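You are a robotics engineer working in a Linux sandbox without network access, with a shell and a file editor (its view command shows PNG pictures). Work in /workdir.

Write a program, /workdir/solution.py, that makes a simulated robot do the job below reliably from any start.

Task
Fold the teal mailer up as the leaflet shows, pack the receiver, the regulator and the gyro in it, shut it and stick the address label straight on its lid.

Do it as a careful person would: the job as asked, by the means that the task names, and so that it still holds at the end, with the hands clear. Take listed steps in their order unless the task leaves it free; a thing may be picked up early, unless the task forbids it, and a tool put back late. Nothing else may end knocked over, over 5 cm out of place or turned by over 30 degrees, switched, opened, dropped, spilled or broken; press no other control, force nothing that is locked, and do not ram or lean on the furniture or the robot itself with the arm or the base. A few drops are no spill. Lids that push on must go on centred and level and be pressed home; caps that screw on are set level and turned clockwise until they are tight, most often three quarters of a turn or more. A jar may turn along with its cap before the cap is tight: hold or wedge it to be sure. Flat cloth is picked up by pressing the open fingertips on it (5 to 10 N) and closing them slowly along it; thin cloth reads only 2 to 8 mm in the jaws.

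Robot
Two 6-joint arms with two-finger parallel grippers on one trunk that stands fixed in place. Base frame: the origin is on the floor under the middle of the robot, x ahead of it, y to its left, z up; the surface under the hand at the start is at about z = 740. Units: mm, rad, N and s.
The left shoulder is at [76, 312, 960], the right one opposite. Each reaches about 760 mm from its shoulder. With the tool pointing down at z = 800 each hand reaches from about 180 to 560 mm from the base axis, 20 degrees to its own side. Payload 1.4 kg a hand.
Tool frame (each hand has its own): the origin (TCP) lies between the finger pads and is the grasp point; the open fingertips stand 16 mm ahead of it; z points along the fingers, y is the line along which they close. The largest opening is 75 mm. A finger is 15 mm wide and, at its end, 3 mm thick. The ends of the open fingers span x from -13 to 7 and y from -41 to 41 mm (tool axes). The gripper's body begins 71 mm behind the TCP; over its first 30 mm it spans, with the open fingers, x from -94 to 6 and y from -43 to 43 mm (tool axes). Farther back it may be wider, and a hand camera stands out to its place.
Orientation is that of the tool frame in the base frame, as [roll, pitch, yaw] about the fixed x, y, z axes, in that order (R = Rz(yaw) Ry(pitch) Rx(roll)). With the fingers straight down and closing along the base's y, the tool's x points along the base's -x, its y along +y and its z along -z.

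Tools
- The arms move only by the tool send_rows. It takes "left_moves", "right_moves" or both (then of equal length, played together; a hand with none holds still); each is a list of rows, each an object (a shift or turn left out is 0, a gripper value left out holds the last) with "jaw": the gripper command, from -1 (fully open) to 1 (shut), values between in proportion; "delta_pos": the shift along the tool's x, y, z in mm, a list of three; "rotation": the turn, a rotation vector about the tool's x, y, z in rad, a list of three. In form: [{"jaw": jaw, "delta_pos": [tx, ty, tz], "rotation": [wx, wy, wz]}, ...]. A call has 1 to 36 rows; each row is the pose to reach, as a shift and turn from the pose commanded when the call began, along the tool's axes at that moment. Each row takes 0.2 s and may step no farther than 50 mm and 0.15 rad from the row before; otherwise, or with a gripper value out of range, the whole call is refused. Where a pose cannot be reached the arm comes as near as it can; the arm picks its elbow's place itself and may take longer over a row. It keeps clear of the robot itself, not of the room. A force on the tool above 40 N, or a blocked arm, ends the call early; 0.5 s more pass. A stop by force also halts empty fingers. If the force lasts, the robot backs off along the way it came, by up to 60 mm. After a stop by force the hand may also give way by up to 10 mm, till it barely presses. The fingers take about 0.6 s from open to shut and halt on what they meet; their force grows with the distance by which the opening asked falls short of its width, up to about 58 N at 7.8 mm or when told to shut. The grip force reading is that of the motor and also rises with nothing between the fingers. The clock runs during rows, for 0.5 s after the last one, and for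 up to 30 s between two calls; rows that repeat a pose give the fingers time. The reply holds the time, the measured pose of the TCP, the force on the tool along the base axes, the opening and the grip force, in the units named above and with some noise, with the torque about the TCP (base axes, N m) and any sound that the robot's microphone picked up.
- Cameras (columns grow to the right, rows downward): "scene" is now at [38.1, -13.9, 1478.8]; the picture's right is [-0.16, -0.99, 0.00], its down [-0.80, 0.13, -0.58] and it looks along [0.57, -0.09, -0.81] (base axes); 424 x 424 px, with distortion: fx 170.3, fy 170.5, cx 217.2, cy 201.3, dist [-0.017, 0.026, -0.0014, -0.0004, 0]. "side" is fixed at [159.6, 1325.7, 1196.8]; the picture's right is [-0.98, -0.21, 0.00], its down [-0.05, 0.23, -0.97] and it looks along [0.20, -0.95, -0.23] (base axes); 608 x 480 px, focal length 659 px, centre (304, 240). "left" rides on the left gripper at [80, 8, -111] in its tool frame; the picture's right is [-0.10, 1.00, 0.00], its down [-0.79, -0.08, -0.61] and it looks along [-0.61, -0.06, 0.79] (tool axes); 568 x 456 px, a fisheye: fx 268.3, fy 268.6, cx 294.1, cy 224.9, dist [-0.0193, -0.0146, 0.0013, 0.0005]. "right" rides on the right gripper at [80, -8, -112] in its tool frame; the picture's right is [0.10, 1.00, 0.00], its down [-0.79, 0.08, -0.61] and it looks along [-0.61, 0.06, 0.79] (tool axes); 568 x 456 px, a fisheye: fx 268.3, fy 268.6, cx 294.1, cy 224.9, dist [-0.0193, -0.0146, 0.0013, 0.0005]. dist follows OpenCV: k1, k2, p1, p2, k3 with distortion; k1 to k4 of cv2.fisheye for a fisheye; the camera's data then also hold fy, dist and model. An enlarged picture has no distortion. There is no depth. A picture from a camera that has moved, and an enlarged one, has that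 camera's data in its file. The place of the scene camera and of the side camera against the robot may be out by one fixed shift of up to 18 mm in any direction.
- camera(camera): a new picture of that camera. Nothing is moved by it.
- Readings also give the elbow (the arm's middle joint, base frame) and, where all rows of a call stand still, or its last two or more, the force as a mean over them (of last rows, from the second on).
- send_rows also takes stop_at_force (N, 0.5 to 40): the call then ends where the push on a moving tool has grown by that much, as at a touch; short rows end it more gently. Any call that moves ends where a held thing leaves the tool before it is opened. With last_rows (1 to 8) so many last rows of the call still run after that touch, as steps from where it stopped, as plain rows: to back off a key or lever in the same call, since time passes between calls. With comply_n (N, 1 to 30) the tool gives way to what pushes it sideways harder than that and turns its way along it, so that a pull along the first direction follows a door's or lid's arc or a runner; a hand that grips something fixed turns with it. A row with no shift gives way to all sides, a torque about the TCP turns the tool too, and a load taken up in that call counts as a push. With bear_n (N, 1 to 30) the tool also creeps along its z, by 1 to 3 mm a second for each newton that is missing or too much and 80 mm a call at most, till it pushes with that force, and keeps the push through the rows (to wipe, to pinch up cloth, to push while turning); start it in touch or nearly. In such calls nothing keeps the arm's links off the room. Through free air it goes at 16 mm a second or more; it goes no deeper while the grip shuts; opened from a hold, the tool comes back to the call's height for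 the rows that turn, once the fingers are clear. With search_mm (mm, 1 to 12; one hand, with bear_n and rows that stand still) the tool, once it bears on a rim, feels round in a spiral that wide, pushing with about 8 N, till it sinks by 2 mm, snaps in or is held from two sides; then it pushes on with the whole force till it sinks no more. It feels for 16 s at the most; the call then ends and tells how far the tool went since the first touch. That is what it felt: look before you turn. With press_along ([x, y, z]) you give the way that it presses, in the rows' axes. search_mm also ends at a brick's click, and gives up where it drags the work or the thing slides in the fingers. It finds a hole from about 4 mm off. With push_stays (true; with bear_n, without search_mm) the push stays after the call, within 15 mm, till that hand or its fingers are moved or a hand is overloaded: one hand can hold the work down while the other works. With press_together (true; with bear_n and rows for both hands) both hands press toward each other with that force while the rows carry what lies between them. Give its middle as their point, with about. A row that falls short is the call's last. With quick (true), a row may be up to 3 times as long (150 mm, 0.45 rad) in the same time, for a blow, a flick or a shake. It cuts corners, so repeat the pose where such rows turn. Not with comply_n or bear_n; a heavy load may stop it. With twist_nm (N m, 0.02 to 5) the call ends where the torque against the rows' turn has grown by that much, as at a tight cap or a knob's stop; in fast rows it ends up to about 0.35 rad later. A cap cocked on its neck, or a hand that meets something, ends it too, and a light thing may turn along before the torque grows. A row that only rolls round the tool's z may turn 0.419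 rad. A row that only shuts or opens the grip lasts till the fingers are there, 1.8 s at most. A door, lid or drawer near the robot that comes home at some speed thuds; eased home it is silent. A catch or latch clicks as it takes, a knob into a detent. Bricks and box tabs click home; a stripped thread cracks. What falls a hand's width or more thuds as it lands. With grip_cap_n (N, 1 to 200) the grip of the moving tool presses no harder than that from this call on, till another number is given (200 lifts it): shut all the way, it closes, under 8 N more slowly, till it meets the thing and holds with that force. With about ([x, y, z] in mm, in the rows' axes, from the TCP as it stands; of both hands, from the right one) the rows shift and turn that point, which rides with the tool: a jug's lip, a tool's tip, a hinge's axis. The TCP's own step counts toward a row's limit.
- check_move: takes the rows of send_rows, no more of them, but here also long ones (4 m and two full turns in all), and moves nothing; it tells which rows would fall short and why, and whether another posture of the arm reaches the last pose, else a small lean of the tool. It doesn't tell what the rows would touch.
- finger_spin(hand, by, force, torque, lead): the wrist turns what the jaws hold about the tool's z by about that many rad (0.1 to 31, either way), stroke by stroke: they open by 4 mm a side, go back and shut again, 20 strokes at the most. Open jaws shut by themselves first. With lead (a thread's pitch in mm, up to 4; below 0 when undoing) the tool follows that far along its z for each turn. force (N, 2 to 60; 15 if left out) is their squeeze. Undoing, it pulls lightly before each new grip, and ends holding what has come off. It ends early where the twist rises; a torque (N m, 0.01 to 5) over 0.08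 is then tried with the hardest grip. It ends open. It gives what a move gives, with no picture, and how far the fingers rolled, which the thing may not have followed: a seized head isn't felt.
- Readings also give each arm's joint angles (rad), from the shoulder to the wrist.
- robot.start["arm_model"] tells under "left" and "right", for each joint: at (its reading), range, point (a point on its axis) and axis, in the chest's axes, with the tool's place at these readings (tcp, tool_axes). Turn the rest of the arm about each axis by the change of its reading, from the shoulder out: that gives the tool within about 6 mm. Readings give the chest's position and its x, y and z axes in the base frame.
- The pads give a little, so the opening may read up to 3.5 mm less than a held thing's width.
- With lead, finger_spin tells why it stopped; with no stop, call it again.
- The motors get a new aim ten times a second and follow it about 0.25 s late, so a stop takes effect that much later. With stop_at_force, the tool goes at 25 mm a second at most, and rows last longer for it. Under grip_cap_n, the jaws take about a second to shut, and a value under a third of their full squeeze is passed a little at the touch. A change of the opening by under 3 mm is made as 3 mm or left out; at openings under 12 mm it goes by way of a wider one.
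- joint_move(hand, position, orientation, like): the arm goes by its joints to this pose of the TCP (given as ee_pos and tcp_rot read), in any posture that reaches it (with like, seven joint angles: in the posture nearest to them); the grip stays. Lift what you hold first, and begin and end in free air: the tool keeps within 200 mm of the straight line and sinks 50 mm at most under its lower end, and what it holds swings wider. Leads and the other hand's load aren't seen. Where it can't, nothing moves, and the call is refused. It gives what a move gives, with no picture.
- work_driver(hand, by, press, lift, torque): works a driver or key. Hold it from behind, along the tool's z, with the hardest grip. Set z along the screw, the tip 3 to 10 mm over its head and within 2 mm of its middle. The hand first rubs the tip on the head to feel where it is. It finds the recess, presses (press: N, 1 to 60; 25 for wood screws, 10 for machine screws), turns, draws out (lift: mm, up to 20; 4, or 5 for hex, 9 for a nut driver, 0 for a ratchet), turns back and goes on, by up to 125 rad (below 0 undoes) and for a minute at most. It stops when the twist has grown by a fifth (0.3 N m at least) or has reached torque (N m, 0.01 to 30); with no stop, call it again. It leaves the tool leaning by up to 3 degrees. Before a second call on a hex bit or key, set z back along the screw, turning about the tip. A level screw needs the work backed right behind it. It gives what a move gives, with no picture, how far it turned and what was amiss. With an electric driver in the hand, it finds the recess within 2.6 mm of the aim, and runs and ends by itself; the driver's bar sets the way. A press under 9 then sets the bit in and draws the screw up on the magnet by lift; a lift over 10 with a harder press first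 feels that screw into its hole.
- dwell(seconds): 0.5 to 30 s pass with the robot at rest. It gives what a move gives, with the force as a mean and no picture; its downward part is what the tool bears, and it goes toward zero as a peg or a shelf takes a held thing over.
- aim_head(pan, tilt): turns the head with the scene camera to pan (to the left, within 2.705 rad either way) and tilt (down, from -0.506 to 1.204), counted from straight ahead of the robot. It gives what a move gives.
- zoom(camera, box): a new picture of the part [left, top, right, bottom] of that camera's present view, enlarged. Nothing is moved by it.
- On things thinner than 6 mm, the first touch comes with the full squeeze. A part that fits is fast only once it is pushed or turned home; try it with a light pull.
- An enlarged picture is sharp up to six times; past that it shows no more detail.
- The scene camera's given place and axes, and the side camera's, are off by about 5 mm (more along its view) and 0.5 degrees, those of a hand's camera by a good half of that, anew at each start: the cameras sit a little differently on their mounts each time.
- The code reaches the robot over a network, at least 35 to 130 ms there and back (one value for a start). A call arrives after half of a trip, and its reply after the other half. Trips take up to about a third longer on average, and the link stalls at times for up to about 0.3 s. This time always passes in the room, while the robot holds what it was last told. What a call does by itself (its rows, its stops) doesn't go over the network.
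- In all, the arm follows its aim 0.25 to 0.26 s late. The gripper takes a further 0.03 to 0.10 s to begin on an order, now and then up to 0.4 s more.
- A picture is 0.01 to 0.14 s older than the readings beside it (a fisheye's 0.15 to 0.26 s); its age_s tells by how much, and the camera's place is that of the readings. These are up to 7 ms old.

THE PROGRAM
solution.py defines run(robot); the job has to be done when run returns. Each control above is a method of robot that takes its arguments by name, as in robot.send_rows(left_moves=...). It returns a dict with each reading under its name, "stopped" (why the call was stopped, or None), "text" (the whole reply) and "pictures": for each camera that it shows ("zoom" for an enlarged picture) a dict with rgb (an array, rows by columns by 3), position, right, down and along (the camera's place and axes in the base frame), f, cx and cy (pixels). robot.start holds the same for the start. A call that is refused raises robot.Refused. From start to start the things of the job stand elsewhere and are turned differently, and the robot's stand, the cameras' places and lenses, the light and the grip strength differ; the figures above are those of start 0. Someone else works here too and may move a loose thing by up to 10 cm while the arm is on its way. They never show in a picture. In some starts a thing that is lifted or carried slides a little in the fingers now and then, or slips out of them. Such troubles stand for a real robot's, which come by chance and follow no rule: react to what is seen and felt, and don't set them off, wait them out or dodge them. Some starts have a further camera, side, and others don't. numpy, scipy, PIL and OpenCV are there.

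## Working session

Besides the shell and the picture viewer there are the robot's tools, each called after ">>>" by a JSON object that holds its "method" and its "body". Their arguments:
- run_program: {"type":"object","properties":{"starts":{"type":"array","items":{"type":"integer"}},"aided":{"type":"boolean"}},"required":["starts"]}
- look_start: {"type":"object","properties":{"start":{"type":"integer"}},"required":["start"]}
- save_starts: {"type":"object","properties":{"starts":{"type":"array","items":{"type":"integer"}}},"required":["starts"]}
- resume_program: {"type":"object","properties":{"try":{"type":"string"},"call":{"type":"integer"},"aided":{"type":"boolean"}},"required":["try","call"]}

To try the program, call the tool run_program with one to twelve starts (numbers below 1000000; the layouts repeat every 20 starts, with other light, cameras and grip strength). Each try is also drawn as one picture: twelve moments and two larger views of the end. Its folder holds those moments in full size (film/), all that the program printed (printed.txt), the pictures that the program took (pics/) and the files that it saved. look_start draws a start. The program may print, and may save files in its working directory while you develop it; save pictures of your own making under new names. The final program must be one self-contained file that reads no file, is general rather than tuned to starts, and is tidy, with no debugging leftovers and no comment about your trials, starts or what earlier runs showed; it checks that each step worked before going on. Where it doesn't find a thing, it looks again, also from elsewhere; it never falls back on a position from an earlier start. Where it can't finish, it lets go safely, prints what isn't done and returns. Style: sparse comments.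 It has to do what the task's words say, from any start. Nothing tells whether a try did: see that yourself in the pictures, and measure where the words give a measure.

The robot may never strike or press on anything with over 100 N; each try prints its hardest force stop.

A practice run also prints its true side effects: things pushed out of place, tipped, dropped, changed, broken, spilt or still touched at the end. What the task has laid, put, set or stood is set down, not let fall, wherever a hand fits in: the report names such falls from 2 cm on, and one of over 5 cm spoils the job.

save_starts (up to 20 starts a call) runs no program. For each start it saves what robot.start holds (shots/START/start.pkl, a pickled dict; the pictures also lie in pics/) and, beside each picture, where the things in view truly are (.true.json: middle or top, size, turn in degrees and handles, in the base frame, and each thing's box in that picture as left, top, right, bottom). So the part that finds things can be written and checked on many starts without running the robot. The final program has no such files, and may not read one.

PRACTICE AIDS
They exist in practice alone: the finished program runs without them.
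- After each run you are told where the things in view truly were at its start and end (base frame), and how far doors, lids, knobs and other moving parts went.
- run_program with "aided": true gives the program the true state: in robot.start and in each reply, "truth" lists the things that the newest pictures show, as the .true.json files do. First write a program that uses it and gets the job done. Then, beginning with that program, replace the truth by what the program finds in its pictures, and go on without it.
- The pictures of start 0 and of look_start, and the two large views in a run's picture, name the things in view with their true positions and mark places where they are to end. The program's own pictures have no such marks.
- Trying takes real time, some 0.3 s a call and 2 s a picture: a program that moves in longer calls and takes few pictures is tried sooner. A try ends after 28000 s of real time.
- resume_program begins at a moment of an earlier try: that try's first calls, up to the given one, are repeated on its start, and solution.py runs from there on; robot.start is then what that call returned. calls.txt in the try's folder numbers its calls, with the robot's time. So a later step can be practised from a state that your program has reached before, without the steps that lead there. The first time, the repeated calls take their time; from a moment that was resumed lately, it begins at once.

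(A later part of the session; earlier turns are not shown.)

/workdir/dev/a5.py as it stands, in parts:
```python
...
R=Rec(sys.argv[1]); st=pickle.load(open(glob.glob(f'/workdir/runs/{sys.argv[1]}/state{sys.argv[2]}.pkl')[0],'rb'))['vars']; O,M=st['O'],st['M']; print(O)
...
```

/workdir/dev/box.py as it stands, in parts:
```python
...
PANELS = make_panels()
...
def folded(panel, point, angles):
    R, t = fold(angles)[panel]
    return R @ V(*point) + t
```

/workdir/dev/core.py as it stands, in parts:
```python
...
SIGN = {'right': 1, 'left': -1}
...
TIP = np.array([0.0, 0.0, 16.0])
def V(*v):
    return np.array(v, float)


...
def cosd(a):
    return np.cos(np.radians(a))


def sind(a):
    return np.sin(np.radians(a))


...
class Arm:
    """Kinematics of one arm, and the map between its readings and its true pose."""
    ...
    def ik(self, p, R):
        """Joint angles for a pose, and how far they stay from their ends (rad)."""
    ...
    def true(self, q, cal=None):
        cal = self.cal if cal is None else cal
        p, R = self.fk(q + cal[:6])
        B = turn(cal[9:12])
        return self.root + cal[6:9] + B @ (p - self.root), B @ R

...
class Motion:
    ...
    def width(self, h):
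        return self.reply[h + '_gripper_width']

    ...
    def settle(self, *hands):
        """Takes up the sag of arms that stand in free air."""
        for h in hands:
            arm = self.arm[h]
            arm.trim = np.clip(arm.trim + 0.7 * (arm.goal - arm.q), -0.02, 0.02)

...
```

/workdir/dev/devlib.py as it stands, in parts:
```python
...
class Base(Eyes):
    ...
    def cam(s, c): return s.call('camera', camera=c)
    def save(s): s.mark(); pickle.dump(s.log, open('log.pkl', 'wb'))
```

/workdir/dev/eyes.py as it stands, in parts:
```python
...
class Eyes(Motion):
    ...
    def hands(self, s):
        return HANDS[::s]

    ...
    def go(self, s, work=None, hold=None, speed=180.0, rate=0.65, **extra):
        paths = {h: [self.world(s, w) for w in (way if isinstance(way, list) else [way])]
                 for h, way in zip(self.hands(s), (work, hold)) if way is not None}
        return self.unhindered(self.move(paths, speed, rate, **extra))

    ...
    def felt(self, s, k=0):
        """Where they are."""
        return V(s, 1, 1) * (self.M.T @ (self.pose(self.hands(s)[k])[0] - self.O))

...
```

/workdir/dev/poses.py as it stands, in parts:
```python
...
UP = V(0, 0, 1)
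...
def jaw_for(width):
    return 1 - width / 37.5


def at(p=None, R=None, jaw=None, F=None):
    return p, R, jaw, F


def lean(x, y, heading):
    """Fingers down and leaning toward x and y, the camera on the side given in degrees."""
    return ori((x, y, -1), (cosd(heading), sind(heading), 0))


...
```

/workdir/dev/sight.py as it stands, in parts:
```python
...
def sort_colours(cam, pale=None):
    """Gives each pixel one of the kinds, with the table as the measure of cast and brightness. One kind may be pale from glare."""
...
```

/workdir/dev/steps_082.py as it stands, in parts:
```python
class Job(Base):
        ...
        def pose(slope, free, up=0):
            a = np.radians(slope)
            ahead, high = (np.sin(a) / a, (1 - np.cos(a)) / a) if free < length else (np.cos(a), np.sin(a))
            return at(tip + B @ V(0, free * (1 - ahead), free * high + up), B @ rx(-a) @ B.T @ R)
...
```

```bash
cd /workdir && ./o 104 3 | sed -n '/STAGE 1/,/STAGE 2/p' | grep -E "box" | cut -c1-140 | head -5; ls runs/104_start3/pics | grep png | tr '\n' ' ' | cut -c1-900; cat > dev/v4.py <<'E'
import sys,json,glob
sys.path.insert(0,'/workdir/dev')
from PIL import Image
src=''.join(open(f'/workdir/dev/{n}.py').read() for n in ('core','box','sight')); exec(src)
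PAL=np.array([[200,160,110],[90,90,90],[0,170,170],[0,200,0],[0,0,255],[255,255,0],[255,255,255]],np.uint8)
if __name__=='__main__':
    out=[]
    for f in sys.argv[1:]:
        rgb=np.array(Image.open(f).convert('RGB')); c=sort_colours({'rgb':rgb})
        out.append(np.vstack([cv2.resize(rgb,(480,480)),cv2.resize(PAL[c['kinds']],(480,480),interpolation=0)]))
    Image.fromarray(np.hstack(out)).save('/workdir/pics/a.png')
E
python3 dev/v4.py runs/104_start3/pics/{131_zoom,134_right}.png $(ls runs/104_start3/pics/*zoom.png | sed -n 8p)
```

```text
[47] pried  r 86,179,41 d 1,4,5 F 10,-1,6 w61 box 2,-10,2 0 Rw=46
[48] free  r 113,183,50 d -2,0,1 F 0,1,0 w60 box 2,-10,2 0 Rw=20
[50] pinch  r 100,187,26 d 0,0,-1 F 0,0,-1 w3 box 2,-10,2 0 Rw=55
[54] top  r 98,83,130 d 2,-8,-6 F 0,4,0 w3 box 2,-11,6 -1 t3 Rw=55 Lo=3 Lbe=-2 Lfe=2 B=60 L=4
[56] rest  r 102,134,97 d -3,3,3 F 2,-1,2 w3 box -2,-10,2 -1 Rw=54 B=33 L=9
000_left.png 000_right.png 000_scene.png 000_side.png 003_scene.png 004_zoom.png 007_right.png 008_left.png 012_right.png 013_left.png 017_right.png 018_left.png 022_right.png 023_left.png 026_right.png 027_left.png 031_right.png 032_left.png 035_right.png 036_left.png 040_right.png 041_left.png 043_zoom.png 046_zoom.png 048_zoom.png 071_zoom.png 089_zoom.png 098_zoom.png 099_zoom.png 100_zoom.png 115_zoom.png 118_zoom.png 119_zoom.png 120_zoom.png 121_right.png 122_left.png 131_zoom.png 132_zoom.png 133_zoom.png 134_right.png 135_left.png 
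```

View /workdir/pics/a.png

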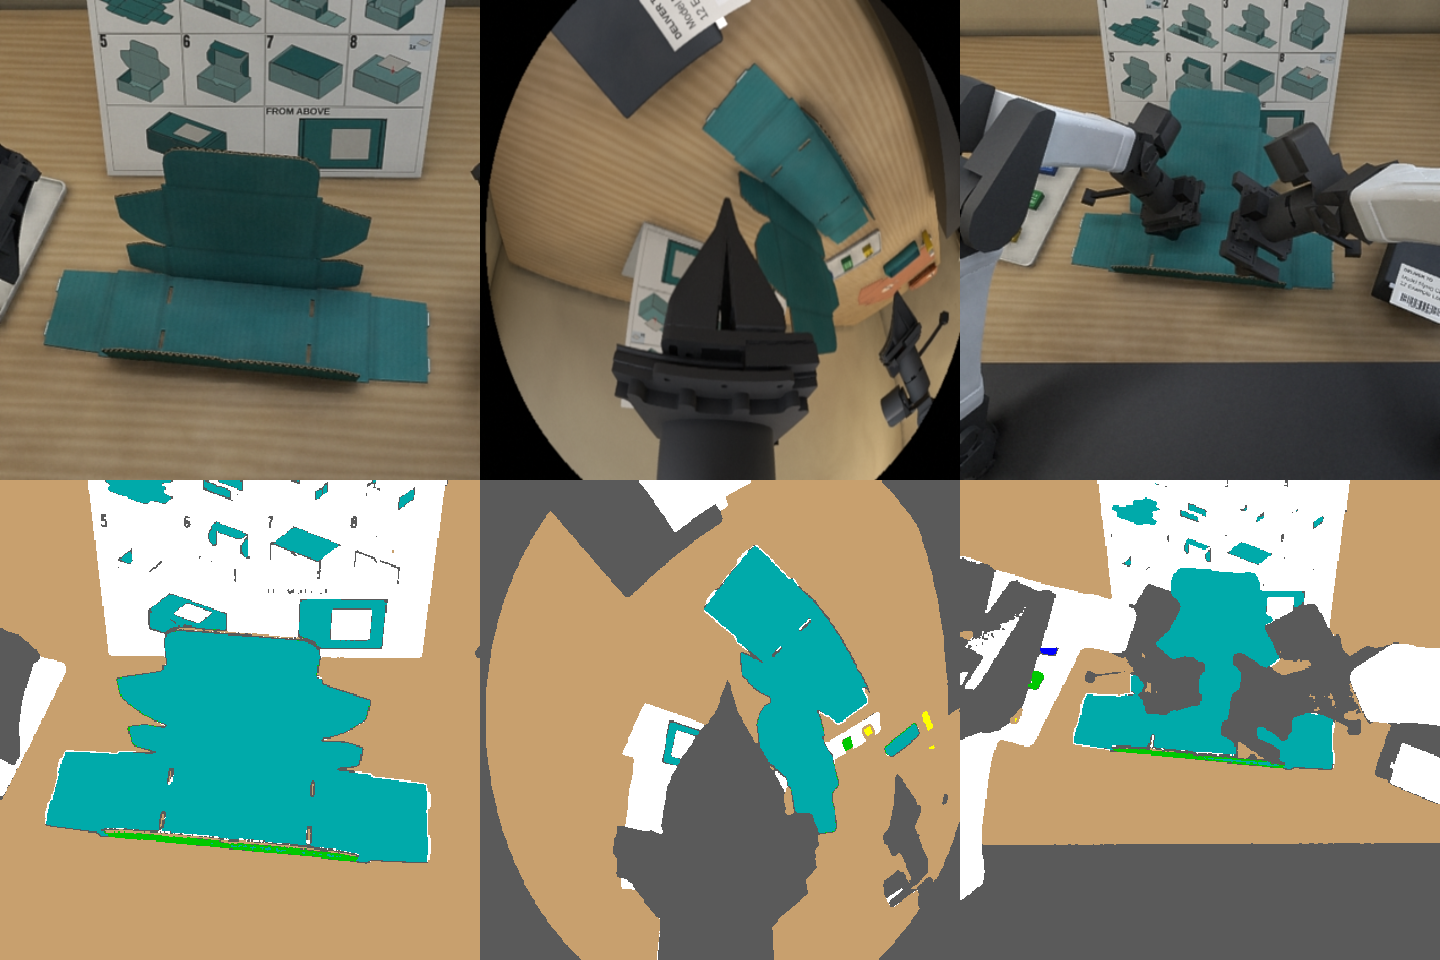

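```bash
cd /workdir && for s in 1 13 16; do echo "== $s"; ./o 104 $s | grep -m1 "pinch" | cut -c1-100;  ./o 104 $s | sed -n '/STAGE 2/,/STAGE 3/p' | tail -5 | head -2; W=200 ./o 104 $s | sed -n '/STAGE 3/,/RETRY/p' | head -28 ; done
```

```text
== 1
[50] pinch  l 99,188,24 d 1,-1,1 F 0,0,-2 w2 box -2,2,2 -1 Lw=55
  locate near [ 1.2 -0.6] -0.5 {'front': 78, 'back': 88} 250 0.76
[90] located  r 189,-41,150 d 1,2,0 F 0,2,0 box -2,-2,2 1 
STAGE 3
  locate near [-1.2 -0.3] 0.0 {} 200 0.79
[94] holds  l 170,-42,170 d 0,1,0 F 0,0,0 w74 r -58,-58,36 d 2,0,2 F 0,-1,18 w2 box -2,4,2 1 F=86 Rbe=-9 B=81
[96] shifted  l 150,-49,171 d 0,0,-1 F 0,1,-1 w74 r -59,-56,36 d 3,-2,2 F -1,0,17 w2 box 0,8,2 0 F=86 Rbe=-9 B=81
  locate near [ 6.  -3.1] -0.4 {'back': 83} 222 0.79
[97] located  l 153,-56,171 d 0,0,-1 F 0,1,-1 w74 box -3,1,2 0 F=86 Rbe=-9 B=81
[100] back  l 60,51,37 d -3,-6,-3 F 2,-1,1 box -3,1,1 0 Lbe=146 F=86 B=61
[101] free  l 157,13,83 d 0,1,2 F -1,1,-2 box -3,1,2 0 F=86 Lbe=84
[103] stood  l 57,57,179 d 1,6,5 F 0,2,0 box -3,1,2 0 F=86 Rbe=-9 B=92
[104] free  l 199,1,169 d 1,-1,1 F 0,1,0 box -3,1,2 0 F=86 Rbe=-9 B=85
[107] front  l 62,-41,26 d -1,10,5 F 2,-1,0 box -3,1,2 0 Lfe=168 F=86 Lbe=84 B=85
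[108] free  l 156,-35,84 d 1,0,0 F 0,2,-1 box -3,1,2 0 F=86 Lfe=97 Lbe=84
MARK 108
[111] pried  l 137,1,111 d 12,-1,-1 F 1,0,-1 w40 box -3,1,2 -1 F=86 Lbe=84 Lfe=97 Rbe=-9
[112] free  l 196,0,89 d 2,0,-1 F -1,0,-1 w40 box -3,1,2 -1 F=86 Lbe=84 Lfe=97
[113] outside  l 248,-5,10 d -1,1,1 F 0,0,1 box -3,1,2 -1 F=86 Rbe=-9 B=85
[114] raised  l 78,-4,93 d 6,0,-2 F 2,-2,0 box -3,1,2 0 F=86 Lfe=97 Lbe=84
[115] open  l 119,-8,84 d 5,2,-3 F -1,1,-1 w66 box -3,1,2 0 F=86 Lfe=97 Lbe=84
[116] rolling  l 94,-17,71 d 11,11,3 F 0,0,-1 w66 box -3,1,1 0 Lfe=97 F=86 Lbe=84
[117] rolling  l 104,-26,41 d -11,20,19 F 1,-2,-1 w66 box -3,1,2 0 Lfe=97 F=86 Lbe=84
[118] rolling  l 110,-21,19 d -14,14,13 F 1,0,1 w66 box -3,1,2 0 Lfe=97 Lbe=84 F=86
[121] shut  l 91,-6,21 d -1,-4,-1 F -1,0,1 w2 box -3,1,2 0 Lfe=88 Lbe=84 F=85 B=85
[123] slid  l 93,-8,10 d -3,-2,3 F -1,0,13 w3 box -3,1,2 0 Lfe=88 Lbe=84 B=85
[125] let go  l 86,-8,78 d 0,0,0 F 2,-3,0 box -3,1,2 0 Lfe=88 F=86 Lbe=84
[126] pressed  l 127,-69,13 d -41,63,53 F 1,1,0 box -3,1,2 0 Lfe=-50 F=86 Lbe=84 Rbe=-9
[131] shut  l 90,-9,20 d 0,-1,0 F 0,0,0 box -3,1,2 0 Lfe=-10 Lbe=84 F=86 B=85
[133] slid  l 99,-25,2 d -9,15,11 F 0,0,13 box -3,1,1 0 Lfe=-10 Lbe=84 F=86 B=84
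[135] let go  l 86,-10,78 d 0,2,0 F 0,-2,0 box -3,1,1 0 F=86 Lbe=84 Lfe=-10
== 13
[50] pinch  l 100,188,27 d -1,-2,-2 F 0,-2,2 w2 box -1,8,2 1 Lw=54
  locate near [ 1.6 -0.6] -0.2 {'front': 68, 'back': 86} 253 0.78
[89] located  r 189,-42,151 d 0,1,-1 F 1,2,0 box -3,3,2 0 Rbe=-6
STAGE 3
  locate near [-1.8 -0.3] -0.1 {} 239 0.8
[93] holds  l 171,-42,172 d -1,2,-2 F 1,0,-1 w75 r -59,-61,34 d 3,3,4 F 1,0,17 w2 box -3,8,2 1 F=87 Rbe=-6 B=79
[95] shifted  l 147,-67,173 d 0,2,-3 F 0,-1,-1 w75 r -60,-61,35 d 4,3,3 F 1,0,17 w2 box 0,9,2 0 F=87 Rbe=-6 B=78
  locate near [ 2.4 -4.2] -0.4 {'back': 79} 245 0.88
[96] located  l 151,-71,173 d 0,2,-3 F 0,-1,-1 w75 box -4,7,2 0 F=87 Rbe=-6 B=78
[99] back  l 61,53,36 d -3,-9,-3 F 1,-1,2 box -4,7,1 0 Lbe=145 F=87 B=58
[100] free  l 159,15,82 d -3,0,2 F 0,0,-2 box -4,7,2 0 F=87 Lbe=84
[102] stood  l 58,57,181 d 0,6,2 F 0,2,0 box -4,7,2 0 F=87 Rbe=-6 B=92
[103] free  l 201,2,170 d -1,-2,0 F 0,1,0 box -4,7,2 0 F=87 Rbe=-6 B=83
[106] front  l 63,-42,27 d -1,10,4 F 2,0,1 box -4,7,2 0 Lfe=169 F=87 Lbe=84 B=83
[107] free  l 158,-35,83 d 0,0,1 F 1,0,1 box -4,7,2 0 F=87 Lfe=98 Lbe=84
MARK 107
[110] pried  l 136,-1,111 d 12,1,-1 F 1,-1,-1 w40 box -3,7,2 0 F=87 Lbe=84 Lfe=98 Rbe=-6
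[111] free  l 197,-1,90 d 2,1,-2 F 0,0,-1 w40 box -3,7,2 0 F=87 Rbe=-6 Lbe=84
[112] outside  l 247,-6,10 d 0,2,1 F 1,0,1 box -3,7,2 0 F=87 Rbe=-6 B=83
[113] raised  l 78,-7,93 d 6,3,-1 F 1,-1,1 box -3,7,2 0 F=87 Lfe=98 Lbe=84
[114] open  l 118,-10,84 d 6,3,-3 F -1,1,-1 w66 box -3,7,2 0 F=87 Lfe=98 Lbe=84
[115] rolling  l 93,-20,68 d 13,14,7 F 0,-1,0 w66 box -3,7,2 0 Lfe=98 F=87 Lbe=84
[116] rolling  l 103,-28,41 d -10,22,19 F 1,-2,0 w66 box -3,7,2 0 Lfe=98 F=87 Lbe=84
[117] rolling  l 109,-24,18 d -13,18,14 F -1,1,1 w66 box -3,7,2 0 Lfe=98 F=87 Lbe=84
[120] shut  l 90,-10,20 d 0,0,0 F -1,-1,2 w2 box -4,7,2 0 Lbe=84 F=87 B=83
[122] slid  l 90,-11,15 d 0,1,-2 F -1,-1,16 w3 box -4,7,2 0 Lbe=84 B=83
[124] let go  l 86,-10,79 d 0,2,-1 F 1,-2,0 box -4,7,2 0 Lbe=84
[125] pressed  l 126,-73,11 d -40,67,55 F -1,1,2 box -4,7,2 0 Lfe=113 F=87 Lbe=84 Rbe=-6
[130] shut  l 91,-9,20 d -1,-1,0 F -2,-1,2 w2 box -4,7,2 0 Lbe=84 F=87 B=83
[132] slid  l 91,-11,14 d -1,1,-1 F -1,-1,17 w3 box -4,7,2 0 Lbe=84 B=83
[134] let go  l 85,-10,78 d 1,2,0 F -1,-1,-1 box -4,7,2 0 Lbe=84
== 16
[50] pinch  r 100,191,28 d 0,-4,-3 F 0,-1,0 w2 box 6,1,2 -1 Rw=55
  locate near [-2.   0.4] -0.6 {'front': 67, 'back': 88} 254 0.78
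[91] located  r 192,-34,152 d -1,-2,-2 F 0,1,0 box 9,0,2 -1 Rw=2 Rbe=-11
STAGE 3
  locate near [ 0.  -0.3] 0.1 {} 181 0.78
[95] holds  l 171,-39,171 d -1,-1,-1 F 0,0,0 w75 r -57,-56,37 d 1,-2,1 F -1,-2,22 w2 box 10,4,2 -1 F=87 Rbe=-11 B=82 Rw=2
[97] shifted  l 200,-35,171 d -1,-1,-1 F 0,1,0 w75 r -56,-56,37 d 0,-2,1 F 4,-1,16 w2 box 8,3,2 -1 F=87 Rbe=-11 B=81 Rw=2
  locate near [3.6 0.6] 0.4 {'back': 83} 285 0.86
[98] located  l 200,-37,171 d -1,-1,-1 F 0,1,0 w75 box 9,-1,2 -1 F=87 Rbe=-11 B=81 Rw=2
[101] back  l 60,51,36 d -2,-6,-3 F 1,-1,1 box 9,-1,1 -1 Lbe=149 F=87 B=64
[102] free  l 156,15,83 d 0,0,1 F 0,1,-2 box 9,-1,1 -1 F=87 Lbe=86
[104] stood  l 55,56,181 d 3,7,2 F 0,2,0 box 9,-1,2 -1 F=87 L=2 Rbe=-11 B=92 Rw=2
[105] free  l 199,-1,168 d 1,1,2 F 0,1,0 box 9,-1,2 -1 F=87 Rbe=-11 B=86 Rw=2
[108] front  l 59,-40,28 d 2,8,4 F 1,1,1 box 9,-1,2 -1 Lfe=167 F=87 Lbe=86 B=86
[109] free  l 156,-35,83 d 1,1,1 F -1,1,-2 box 9,-1,2 -1 F=87 Lfe=97 Lbe=86
MARK 109
[112] pried  l 136,0,112 d 13,0,-2 F 0,0,0 w40 box 10,0,2 -2 F=87 Lfe=97 Lbe=86 Rbe=-11
[113] free  l 201,-3,88 d -2,3,1 F 1,-2,-1 w40 box 10,0,2 -2 F=87 Rbe=-11 B=86
[114] outside  l 247,-8,9 d 0,4,2 F 0,0,1 box 10,0,2 -2 F=87 Rbe=-11 B=86 Rw=2
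[115] raised  l 78,-5,97 d 6,1,-5 F 2,-1,1 box 10,0,2 -2 F=87 Lfe=97 Lbe=86
[116] open  l 118,-10,86 d 7,3,-5 F -3,1,0 w66 box 10,0,2 -2 F=87 Lfe=97 Lbe=86
[117] rolling  l 93,-17,70 d 12,11,5 F 1,-1,0 w66 box 10,0,1 -2 Lfe=97 F=87 Lbe=86
[118] rolling  l 111,-28,38 d -17,22,22 F 2,-2,1 w66 box 10,0,2 -2 Lfe=97 F=87 Lbe=86
[119] rolling  l 114,-23,17 d -18,16,15 F 0,0,0 w66 box 10,0,2 -2 Lfe=97 F=87 Lbe=86
[122] shut  l 90,-9,21 d 0,-1,-1 F -3,-1,0 w2 box 10,0,2 -2 Lfe=88 Lbe=86 F=86 B=86
[124] slid  l 89,-13,15 d 1,3,-2 F -1,2,17 w3 box 10,0,2 -2 Lfe=88 Lbe=86 B=86
[126] let go  l 87,-9,78 d -1,1,0 F 3,-2,0 box 10,0,2 -2 F=87 Lbe=86
[127] pressed  l 144,-74,2 d -58,68,64 F 0,0,2 box 10,0,2 -2 F=87 Lfe=96 Lbe=86 Rbe=-11
[132] shut  l 90,-10,19 d 0,0,1 F -3,0,1 w2 box 10,0,2 -2 Lbe=86 F=87 B=86
[134] slid  l 90,-15,14 d 0,5,-1 F 0,0,17 w3 box 10,0,2 -2 Lbe=86 B=86
[136] let go  l 87,-9,77 d -1,1,1 F -1,0,0 box 10,0,2 -2 F=87 Lbe=86
```

```bash
cd /workdir && grep -A14 -m1 "MARK 108" runs/104_start1/out.txt | cut -c1-200 | head -9; ./o 104 5 | sed -n '/STAGE 3/,/STAGE 4/p' | sed -n '/MARK/,$p' | cut -c1-140; ls runs/104_start1/pics | grep png | tr '\n' ' ' | cut -c400-1200; ls runs/104_start1/film
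```

```text
MARK 108
[111] pried  l 137,1,111 d 12,-1,-1 F 1,0,-1 w40 box -3,1,2 -1 F=86 Lbe=84 Lfe=97 Rbe=-9
[112] free  l 196,0,89 d 2,0,-1 F -1,0,-1 w40 box -3,1,2 -1 F=86 Lbe=84 Lfe=97
[113] outside  l 248,-5,10 d -1,1,1 F 0,0,1 box -3,1,2 -1 F=86 Rbe=-9 B=85
[114] raised  l 78,-4,93 d 6,0,-2 F 2,-2,0 box -3,1,2 0 F=86 Lfe=97 Lbe=84
[115] open  l 119,-8,84 d 5,2,-3 F -1,1,-1 w66 box -3,1,2 0 F=86 Lfe=97 Lbe=84
[116] rolling  l 94,-17,71 d 11,11,3 F 0,0,-1 w66 box -3,1,1 0 Lfe=97 F=86 Lbe=84
[117] rolling  l 104,-26,41 d -11,20,19 F 1,-2,-1 w66 box -3,1,2 0 Lfe=97 F=86 Lbe=84
[118] rolling  l 110,-21,19 d -14,14,13 F 1,0,1 w66 box -3,1,2 0 Lfe=97 Lbe=84 F=86
MARK 120
[123] pried  l 143,-2,111 d 5,2,-1 F 1,-1,0 w40 box 12,-2,2 -3 Li=9 F=86 Lt=9 Lo=49 Lfe=98 Lbe=88
[124] free  l 200,-3,90 d -1,3,-2 F 0,0,-1 w40 box 12,-2,2 -3 F=86 Lo=19 Rbe=-13 B=87
[125] outside  l 248,-4,12 d -1,0,-1 F 1,0,0 box 12,-2,2 -3 F=86 Lo=19 Rbe=-13 B=87
[126] raised  l 84,-2,95 d 0,-2,-4 F 4,-1,1 box 12,-2,1 -3 Li=10 Lt=13 F=86 Lfe=98
[127] open  l 118,-4,87 d 6,-3,-6 F 0,1,-1 w66 box 12,-2,2 -3 Li=5 Lt=13 F=86 Lfe=98
[128] rolling  l 97,-6,77 d 8,0,-3 F 3,-1,2 w66 box 12,-2,1 -3 Lt=37 Li=13 Lfe=98 F=86 Lbe=92
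[129] rolling  l 92,-8,56 d 1,2,4 F 1,0,3 w66 box 12,-2,1 -3 Li=12 Lo=88 Lfe=98 F=86
[130] rolling  l 98,-10,30 d -2,3,3 F 0,-1,3 w66 box 12,-2,2 -3 Lt=98 Li=49 F=86
[133] shut  l 84,-6,24 d 6,-4,-4 F 4,-2,5 w20 box 12,-2,1 -3 Li=74 F=86 B=87
[134] shut  l 85,-6,24 d 5,-4,-4 F 5,-3,5 w19 box 12,-2,1 -3 Li=78 F=86 B=87
[135] shut  l 85,-6,24 d 5,-4,-4 F 4,-3,6 w16 box 12,-2,1 -3 Lt=79 F=86 B=87
[136] shut  l 90,-5,24 d 0,-5,-4 F -1,0,2 w9 box 12,-1,2 -3 Li=110 Lt=70 F=86 B=86
[138]  ! heard: click, click
[138] slid  l 90,-9,17 d 0,-1,-4 F 0,-1,18 w10 box 12,-1,1 -3 Li=99 Lt=81 F=86 B=86
[140] let go  l 85,-8,80 d 1,0,-2 F -1,0,0 box 12,-1,2 -3 t1 Lt=82 Li=98 F=87
[141] pressed  l 87,-15,59 d -1,9,7 F 0,0,22 box 12,-1,1 -3 F=86
  locate near [0.2 0.3] -0.2 {} 338 0.97
[146] located  r 232,-41,169 d -1,1,1 F -1,-2,-1 box 12,-3,1 -3
clock 305.4
MARK 146
STAGE 4
g 122_zoom.png 243_zoom.png 245_zoom.png 246_zoom.png 247_zoom.png 253_zoom.png 356_zoom.png 358_zoom.png 363_zoom.png 
00_0s.png
01_40s.png
02_63s.png
03_106s.png
04_157s.png
05_227s.png
06_290s.png
07_401s.png
08_560s.png
09_733s.png
10_816s.png
11_940s.png
```

```bash
cd /workdir && sed -n '109,128p' runs/104_start1/calls.txt | cut -c1-60; ./mont runs/104_start1 3 520 film/05_227s.png film/06_290s.png film/11_940s.png pics/122_zoom.png pics/243_zoom.png pics/245_zoom.png
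```

```text
109 241.7 s send_rows
110 244.3 s send_rows
111 250.5 s send_rows
112 252.3 s send_rows
113 254.1 s send_rows
114 258.3 s send_rows
115 259.4 s send_rows
116 261.4 s send_rows
117 263.2 s send_rows
118 265.4 s send_rows
119 266.4 s send_rows
120 267.4 s send_rows
121 269.3 s send_rows
122 270.1 s send_rows
123 273.3 s send_rows
124 276.7 s send_rows
125 278.5 s send_rows
126 282.5 s send_rows
127 285.4 s send_rows
128 287.1 s send_rows
(1560, 1040) 6
```

View /workdir/pics/a.png

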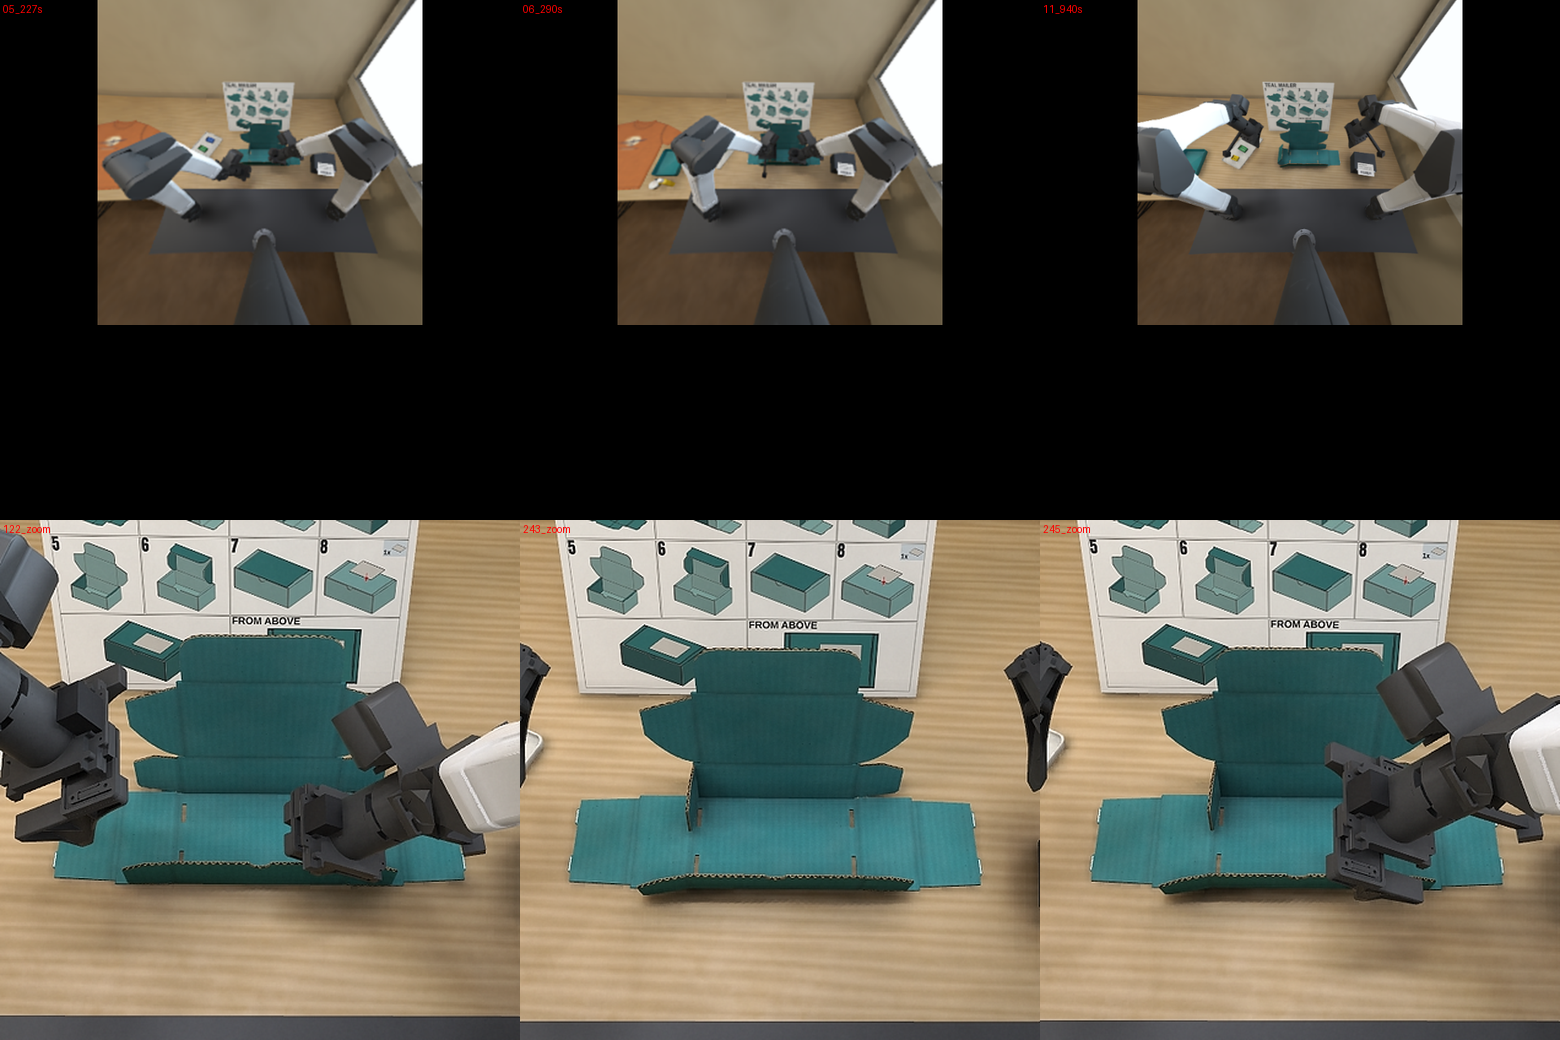

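```bash
cd /workdir && grep -n -A19 "def pry" dev/steps_082.py | cut -c1-200; grep -n "self.pry(s, 'outer" dev/steps_0*.py | cut -c1-200; for s in 1 2 5 6 8 10 11 13 16 18 19; do echo "$s: $(./o 104 $s | sed -n '/STAGE 3/,/STAGE 5/p' | grep pried | head -3 | cut -d' ' -f4-9 | tr '\n' '|') $(./o 104 $s | sed -n '/STAGE 4/,/STAGE 5/p' | grep -c pried)"; done; for s in runs/083*; do echo "$s: $(sed -n '/STAGE 3/,$p' $s/out.txt | grep pried | cut -d' ' -f4-9 | tr '\n' '|')"; done
```

```text
12:    def pry(self, s, panel, edge, R, width, push, lift, top):
13-        """Stands one finger pad against a flap's edge, pushes toward its crease and rises till it stays up."""
14-        out = V(*PANELS[panel][2], 0)
15-        lead = -width / 2 * R[:, 1] * np.sign(R[:, 1] @ out) + UP * 5 * abs(R[2, 0])
16-        start = V(*edge) + lead + 9 * out
17-        self.go(s, [at(start + UP * 36, R, jaw_for(width)), at(start + UP * 11)])
18-        self.settle(self.hands(s)[0])
19-        self.go(s, [at(start - UP), at(F=-2 * UP), at(V(*edge) + lead - UP, F=-1.5 * out - 2 * UP)], speed=13)
20-        brace = lambda f: at(F=0.5 * f * out - 18 * UP)
21-        ramp = np.linspace(2, push, 5)
22-        way = [at(F=-f * out - 3 * UP) for f in ramp]
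23-        for a in np.linspace(0, top, 8)[1:]:
24-            along, across = out * cosd(a) + UP * sind(a), UP * cosd(a) - out * sind(a)
25-            way.append(at(folded(panel, edge, {panel: a}) + lead, F=lift * min(a / 14, 1) * across - push * along))
26-        self.go(s, way, [brace(f) for f in ramp], speed=30)
27-        self.st(s, 'pried')  #D
28-        back = folded(panel, edge, {panel: top / 2}) + lead
29-        self.go(s, [at(back, F=FREE), at(back + 10 * out + 25 * UP)], brace(0), speed=80)
30-        self.st(s, 'free')  #D
31-
dev/steps_084.py:210:        self.pry(s, 'outer+', (222, 0, 0), lean(-0.14, 0.25, -90), 40, (6, 0.8), 1.5, 55)
dev/steps_087.py:210:        self.pry(s, 'outer+', (222, 0, 0), lean(-0.14, 0.25, -90), 40, (6, 0.8), 1.5, 55)
dev/steps_090.py:210:        self.pry(s, 'outer+', (222, 0, 0), lean(-0.14, 0.25, -90), 40, (6, 0.8), 1.5, 55)
dev/steps_094.py:210:        self.pry(s, 'outer+', (222, 0, 0), lean(-0.14, 0.25, -90), 40, (6, 0.8), 1.5, 55)
dev/steps_099.py:210:        self.pry(s, 'outer+', (222, 0, 0), lean(-0.14, 0.25, -90), 40, (6, 0.8), 1.5, 55)
1: l 137,1,111 d 12,-1,-1 F 1,0,-1|l 138,-1,110 d 10,1,0 F 0,1,-1|l 138,2,110 d 11,-2,1 F 0,0,-2| 0
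2: l 137,0,112 d 12,0,-1 F 1,-1,-1|l 145,-1,110 d 4,1,1 F 2,0,0|r 141,-1,111 d 7,1,-1 F 2,-2,-1| 1
5: l 143,-2,111 d 5,2,-1 F 1,-1,0|r 143,-1,109 d 5,1,1 F 1,0,-1| 1
6: l 135,3,112 d 14,-3,-2 F 1,-2,1|l 145,-1,108 d 4,1,2 F 1,0,1|r 141,0,113 d 8,0,-3 F 1,-1,0| 1
8: l 141,0,111 d 7,0,0 F 2,0,0|r 142,-2,111 d 6,2,-1 F 1,-1,-1| 1
10: l 136,1,112 d 13,-1,-2 F 0,1,-1|l 136,1,113 d 12,-1,-3 F 0,-1,-1|l 143,-1,110 d 5,1,0 F 2,-1,-1| 1
11: l 141,0,110 d 7,0,0 F 1,0,-1|r 136,1,112 d 13,-1,-2 F 0,0,0|r 143,-2,110 d 6,2,0 F 3,-3,0| 2
13: l 136,-1,111 d 12,1,-1 F 1,-1,-1|l 136,1,111 d 12,-1,-1 F 1,-1,-1|l 137,0,112 d 11,0,-2 F 0,-2,-1| 0
16: l 136,0,112 d 13,0,-2 F 0,0,0|l 135,0,110 d 13,0,0 F 1,-1,0|l 135,1,108 d 14,-1,2 F 1,-1,0| 0
18: l 135,-1,112 d 13,1,-2 F 0,-1,0|l 139,-1,111 d 9,1,-1 F 1,-2,0|r 136,0,114 d 13,0,-4 F 1,-3,-1| 2
19: l 142,-2,110 d 7,2,0 F 2,-1,-1|r 140,1,109 d 8,-1,1 F 3,-2,-1| 1
runs/083_start0: l 176,-2,53 d -2,2,3 F 7,0,5|r 162,-2,54 d 12,2,2 F 4,1,0|
runs/083_start12: l 172,1,56 d 2,-1,0 F 7,-1,5|
runs/083_start14: l 168,-2,56 d 6,2,0 F 5,-1,7|
runs/083_start15: l 171,-2,56 d 3,2,0 F 6,1,6|r 161,-2,52 d 13,2,4 F 4,1,1|
runs/083_start17: l 160,0,52 d 14,0,4 F 4,1,1|r 161,-6,49 d 13,6,7 F 4,1,1|
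runs/083_start4: l 160,-3,50 d 14,3,6 F 4,0,1|r 161,-2,52 d 13,2,4 F 4,-1,0|
runs/083_start7: l 163,0,53 d 11,0,2 F 5,0,2|
runs/083_start9: l 175,-1,55 d -1,1,1 F 7,0,6|r 162,-1,52 d 12,1,4 F 5,0,2|
```

```bash
cd /workdir && cat > /tmp/t4.py <<'E'
import pickle,re,sys,glob
src=''.join(open(f'/workdir/dev/{n}.py').read() for n in ('core','box','sight','poses')); exec(src)
np.set_printoptions(precision=1,suppress=True)
for s in (1,2,5,6,8,10,11,13,16,18,19):
    d=f'/workdir/runs/104_start{s}'; log=pickle.load(open(d+'/log.pkl','rb')); txt=open(d+'/out.txt').read()
    for m in re.finditer(r'MARK (\d+)\n\[(\d+)\] pried  (\w) (\S+) d (-?\d+)',txt):
        st=pickle.load(open(f'{d}/state{m[1]}.pkl','rb')); h={'l':'left','r':'right'}[m[3]]; A=Arm(h); A.cal=st['arm'][h]['cal']; O,M=st['vars']['O'],st['vars']['M']; sd=SIGN[h]
        o=''
        for k in (int(m[2])-3,int(m[2])-2):
            r=log[k][2]; q=A.ik(V(*r[h+'_ee_pos']),Rotation.from_euler('xyz',r[h+'_tcp_rot']).as_matrix())[0]; p,R=A.true(q); p=p+R@TIP
            w=r[h+'_gripper_width']; y=R[:,1]*np.sign(R[:,1]@M[:,0]*sd); pad=V(sd,1,1)*(M.T@(p+y*w/2-O))
            o+=f' pad {pad} w{w:.0f} F {V(sd,1,1)*(M.T@V(*r[h+"_force"]))} tilt {np.degrees(np.arcsin(y[2])):.1f}'
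        print(s,h[0],'ok  ' if int(m[5])<9 else 'MISS',o)
E
python3 /tmp/t4.py; sed -n 1,51p dev/box.py
```

```text
1 l MISS  pad [230.9  -0.7  10.8] w40 F [ 0.2 -1.5  1.2] tilt -7.6 pad [223.8  -1.6  -0.6] w40 F [ 2.2 -3.5  0.4] tilt -7.7
1 l MISS  pad [230.8   2.2  11. ] w40 F [ 0.5 -0.7  0.5] tilt -7.7 pad [223.9  -1.6  -0.6] w40 F [ 2.6 -2.   2.2] tilt -8.1
1 l MISS  pad [233.2  -1.8  11.8] w40 F [ 0.5 -0.3  0.5] tilt -7.7 pad [223.3  -2.5  -0.6] w40 F [ 2.9 -1.8  3.1] tilt -8.0
2 l MISS  pad [232.6  -0.   12.2] w40 F [0.7 0.2 1.3] tilt -7.6 pad [224.1  -2.2  -0.8] w40 F [ 2.8 -2.8  4.7] tilt -7.5
2 r ok    pad [231.7  -1.1  11. ] w40 F [ 0.3 -0.8  0.7] tilt -7.7 pad [221.5  -1.9  -0.8] w40 F [ 2.6 -1.6  3.3] tilt -8.1
5 l ok    pad [232.6  -1.2   8.9] w40 F [ 1.1 -1.8  0.6] tilt -7.7 pad [223.5  -5.7  -1.6] w40 F [ 3.3 -1.9  2.4] tilt -8.0
5 r ok    pad [231.1  -0.9  12. ] w40 F [0. 1. 1.] tilt -7.6 pad [221.6  -1.9  -0.5] w40 F [ 2.1 -0.3  2.5] tilt -8.2
6 l MISS  pad [229.1  -0.4  13.2] w40 F [-0.4 -0.4  0.9] tilt -7.9 pad [222.4  -0.6  -2.5] w40 F [ 2.4 -0.3  2. ] tilt -8.1
6 r ok    pad [231.3  -2.7  10.4] w40 F [-0.4 -0.9  0.7] tilt -7.8 pad [221.5  -1.8   0.1] w40 F [ 3.8 -1.9  3.7] tilt -8.0
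8 l ok    pad [232.4  -3.2  10.8] w40 F [-0.1 -0.7 -0.1] tilt -7.8 pad [221.8  -1.4  -1. ] w40 F [ 2.  -1.2  0.3] tilt -7.8
8 r ok    pad [232.5  -0.2  11.9] w40 F [-0.2  0.9 -0.2] tilt -7.6 pad [222.   -3.4  -0.4] w40 F [ 1.9 -1.1  1.5] tilt -8.3
10 l MISS  pad [232.5  -0.7  11. ] w40 F [-0.2 -0.6  1.2] tilt -7.8 pad [223.4  -2.6  -1.2] w40 F [ 3.  -0.   1.3] tilt -7.9
10 r MISS  pad [232.8  -2.5  10.3] w40 F [-0.1 -0.6  1. ] tilt -7.7 pad [221.6  -2.9  -1.9] w40 F [ 3.2 -2.2  2.8] tilt -7.9
11 l ok    pad [231.4  -0.7  10.5] w40 F [-0.7 -1.4  1.4] tilt -7.8 pad [222.6  -2.   -0.8] w40 F [ 2.2 -0.4  1.3] tilt -7.8
11 r MISS  pad [231.4  -0.6  11.1] w40 F [-0.8  1.   1.3] tilt -7.9 pad [222.7  -2.    0.1] w40 F [ 2.5 -0.5  2.7] tilt -8.1
13 l MISS  pad [234.   -0.2  10. ] w40 F [-0.6  0.2  1. ] tilt -7.7 pad [223.1  -4.5  -1.8] w40 F [ 2.5 -2.1  0.7] tilt -7.7
13 l ok    pad [232.3   0.1  13.2] w40 F [ 0.5 -0.4  1.2] tilt -7.8 pad [222.8  -1.5  -1.7] w40 F [ 2.3 -2.2  2.9] tilt -8.0
16 l MISS  pad [230.2   1.4  11.2] w40 F [-0.5  0.2  0.9] tilt -7.9 pad [221.8  -5.7  -2.2] w40 F [ 2.1 -1.5  2.3] tilt -8.0
16 l MISS  pad [229.5  -1.7  12.8] w40 F [ 0.8 -0.2  0.6] tilt -7.6 pad [221.9  -2.8  -2. ] w40 F [ 3.1 -2.9  2.9] tilt -8.0
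16 l MISS  pad [230.3   0.3  13.7] w40 F [ 0.8 -0.   1.4] tilt -7.5 pad [218.5  -4.6  -2.2] w40 F [ 1.4 -1.7  2.9] tilt -8.4
18 l MISS  pad [231.2   0.2  12.1] w40 F [0.  0.2 2.4] tilt -7.9 pad [223.3  -1.9  -0.5] w40 F [ 3.  -2.1  1.9] tilt -7.9
18 r MISS  pad [231.7  -1.    9.3] w40 F [-0.4  0.7  0.5] tilt -7.8 pad [221.   -4.3  -0.9] w40 F [ 1.6 -1.3  1.5] tilt -8.2
19 l ok    pad [232.   -0.8  11.4] w40 F [-0.2 -0.1  1.4] tilt -7.8 pad [222.6  -1.7   0.1] w40 F [ 1.7 -0.6  2.7] tilt -7.6
19 r ok    pad [231.7   3.2  13.2] w40 F [-0.6 -0.9  0.2] tilt -7.6 pad [221.3  -2.   -1.5] w40 F [ 2.3 -1.8  0.2] tilt -8.2
# ---------------------------------------------------------------- the mailer
# Its frame: the middle of the base on the table, x along it to the right, y toward the lid.

CARD = 3.0
FRONT, SIDE, EAR, LID, TUCK, WING, TOP, INNER = 56.5, 93.2, 90.0, 119.1, 228.4, 83.0, 156.3, 163.05


def both(half):
    return half + [(-x, y) for x, y in half[::-1]]


def make_panels():
    """For each panel: its parent, a point of its crease, the way it extends, its flat outline."""
    ear = [(90, 60), (138.6, 60), (142.2, 63.5), (142.2, 101.5), (117.4, 115.4), (90, 117.5)]
    wing = [(83, 121.5), (95, 125), (108, 132), (121, 145.3), (135.4, 167.8), (135.4, 203), (83, 221.7)]
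    panels = {
        'base': (None, (0, 0), (0, 1), both([(SIDE, -FRONT), (SIDE, FRONT)])),
        'front': ('base', (0, -FRONT), (0, -1), both([(4, -109), (10, -114), (11, -119.3), (90, -119.3), (90, -FRONT)])),
        'back': ('base', (0, FRONT), (0, 1), both([(90, FRONT), (90, LID)])),
        'lid': ('back', (0, LID), (0, 1), both([(82.7, LID), (82.7, TUCK)])),
        'tuck': ('lid', (0, TUCK), (0, 1), both([(77, TUCK), (77, 266), (74.5, 275), (67, 282.5), (58, 285)]))}
    for s, tag in ((1, '+'), (-1, '-')):
        for name, parent, at, outline in (
                ('front ear', 'front', EAR, [(x, -y) for x, y in ear[::-1]]), ('back ear', 'back', EAR, ear),
                ('wing', 'lid', WING, wing),
                ('outer', 'base', SIDE, [(SIDE, -56.8), (TOP, -56.8), (TOP, 56.8), (SIDE, 56.8)]),
                ('top', 'outer' + tag, TOP, [(TOP, -53.3), (INNER, -53.3), (INNER, 53.3), (TOP, 53.3)]),
                ('inner', 'top' + tag, INNER, [(INNER, -53.3), (224, -50.7), (224, 50.7), (INNER, 53.3)])):
            panels[name + tag] = (parent, (s * at, 0), (s, 0), [(s * x, y) for x, y in outline[::s]])
    return panels


PANELS = make_panels()


def fold(angles):
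    """For each panel the turn and shift that take its flat points to their places."""
    frames = {}
    for name, (parent, at, way, _) in PANELS.items():
        R, t = frames.get(parent, (np.eye(3), np.zeros(3)))
        Q = turn(V(way[1], -way[0], 0) * np.radians(angles.get(name, 0)))
        c = V(*at, CARD / 2)
        frames[name] = (R @ Q, t + R @ (c - Q @ c))
    return frames


def folded(panel, point, angles):
    R, t = fold(angles)[panel]
    return R @ V(*point) + t
```

```bash
cd /workdir && grep -n "self.pry(" dev/steps_082.py runs/083_start0/*.py 2>/dev/null | cut -c1-200; cat dev/x.py; cat > dev/x1.py <<'E'
def todo(b):
    import sys; sys.stdout=open('out.txt','w',buffering=1)
    s=-1; panel,edge,R,width,push,lift,top='outer+',(222,0,0),lean(-0.14,0.25,-90),40,(6,2.6),1.5,55
    out = V(*PANELS[panel][2], 0)
    lead = -width / 2 * R[:, 1] * np.sign(R[:, 1] @ out) + UP * 5 * abs(R[2, 0])
    start = V(*edge) + lead + 9 * out
    def pr(t):
        h='left'; p,Q=b.pose(h); y=Q[:,1]*np.sign(Q[:,1]@b.M[:,0]*s); pad=V(s,1,1)*(b.M.T@(p+y*b.width(h)/2-b.O))
        print(b.n,t,'pad',pad,'F',V(s,1,1)*(b.M.T@V(*b.reply[h+'_force'])),'w',b.width(h),'tilt',np.degrees(np.arcsin(y[2])).round(1),'hold',b.felt(s,1), {k:t['now'] for t in b.reply.get('truth',[]) for k in [t['name'][12:]] if 'now' in t and k.startswith('left') and 'wall' in k})
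    b.go(s, [at(start + UP * 36, R, jaw_for(width)), at(start + UP * 11)])
    b.settle(b.hands(s)[0])
    b.go(s, [at(start - UP), at(F=-2 * UP), at(V(*edge) + lead - UP, F=-1.5 * out - 2 * UP)], speed=13); pr('edge')
    b.cam('left')
    brace = lambda f: at(F=0.5 * f * out - 18 * UP)
    for f in (3,4.5,6):
        b.go(s,at(F=-f*out-3*UP),brace(f),speed=30); pr(f)
    b.cam('left')
    for a, f in [(1,6),(3,5.8),(5,5.7),(8,5.5),(16,5),(24,4.5)]:
        along, across = out * cosd(a) + UP * sind(a), UP * cosd(a) - out * sind(a)
        b.go(s,at(folded(panel, edge, {panel: a}) + lead, F=lift * min(a / 14, 1) * across - f * along),speed=30); pr(('a',a)); b.cam('left')
E
./mk "dev/x.py dev/x1.py" 104 108 1
```

```text
dev/steps_082.py:76:        self.pry(s, 'wing+', (135.4, 183, 0), PRY, 60, 12, 4, 52)
dev/steps_082.py:218:        self.pry(s, 'inner+', (222, 0, 0), lean(-0.14, 0.25, -90), 40, 10, 3, 70)
runs/083_start0/solution.py:840:        self.pry(s, 'wing+', (135.4, 183, 0), PRY, 60, 12, 4, 52)
runs/083_start0/solution.py:975:        self.pry(s, 'inner+', (222, 0, 0), lean(-0.14, 0.25, -90), 40, 10, 3, 60)
def run(robot):
    import sys
    b = Job(robot)
    try:
        todo(b)
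    except Exception as e:
        import traceback; traceback.print_exc(file=sys.stdout)
    b.save()
```

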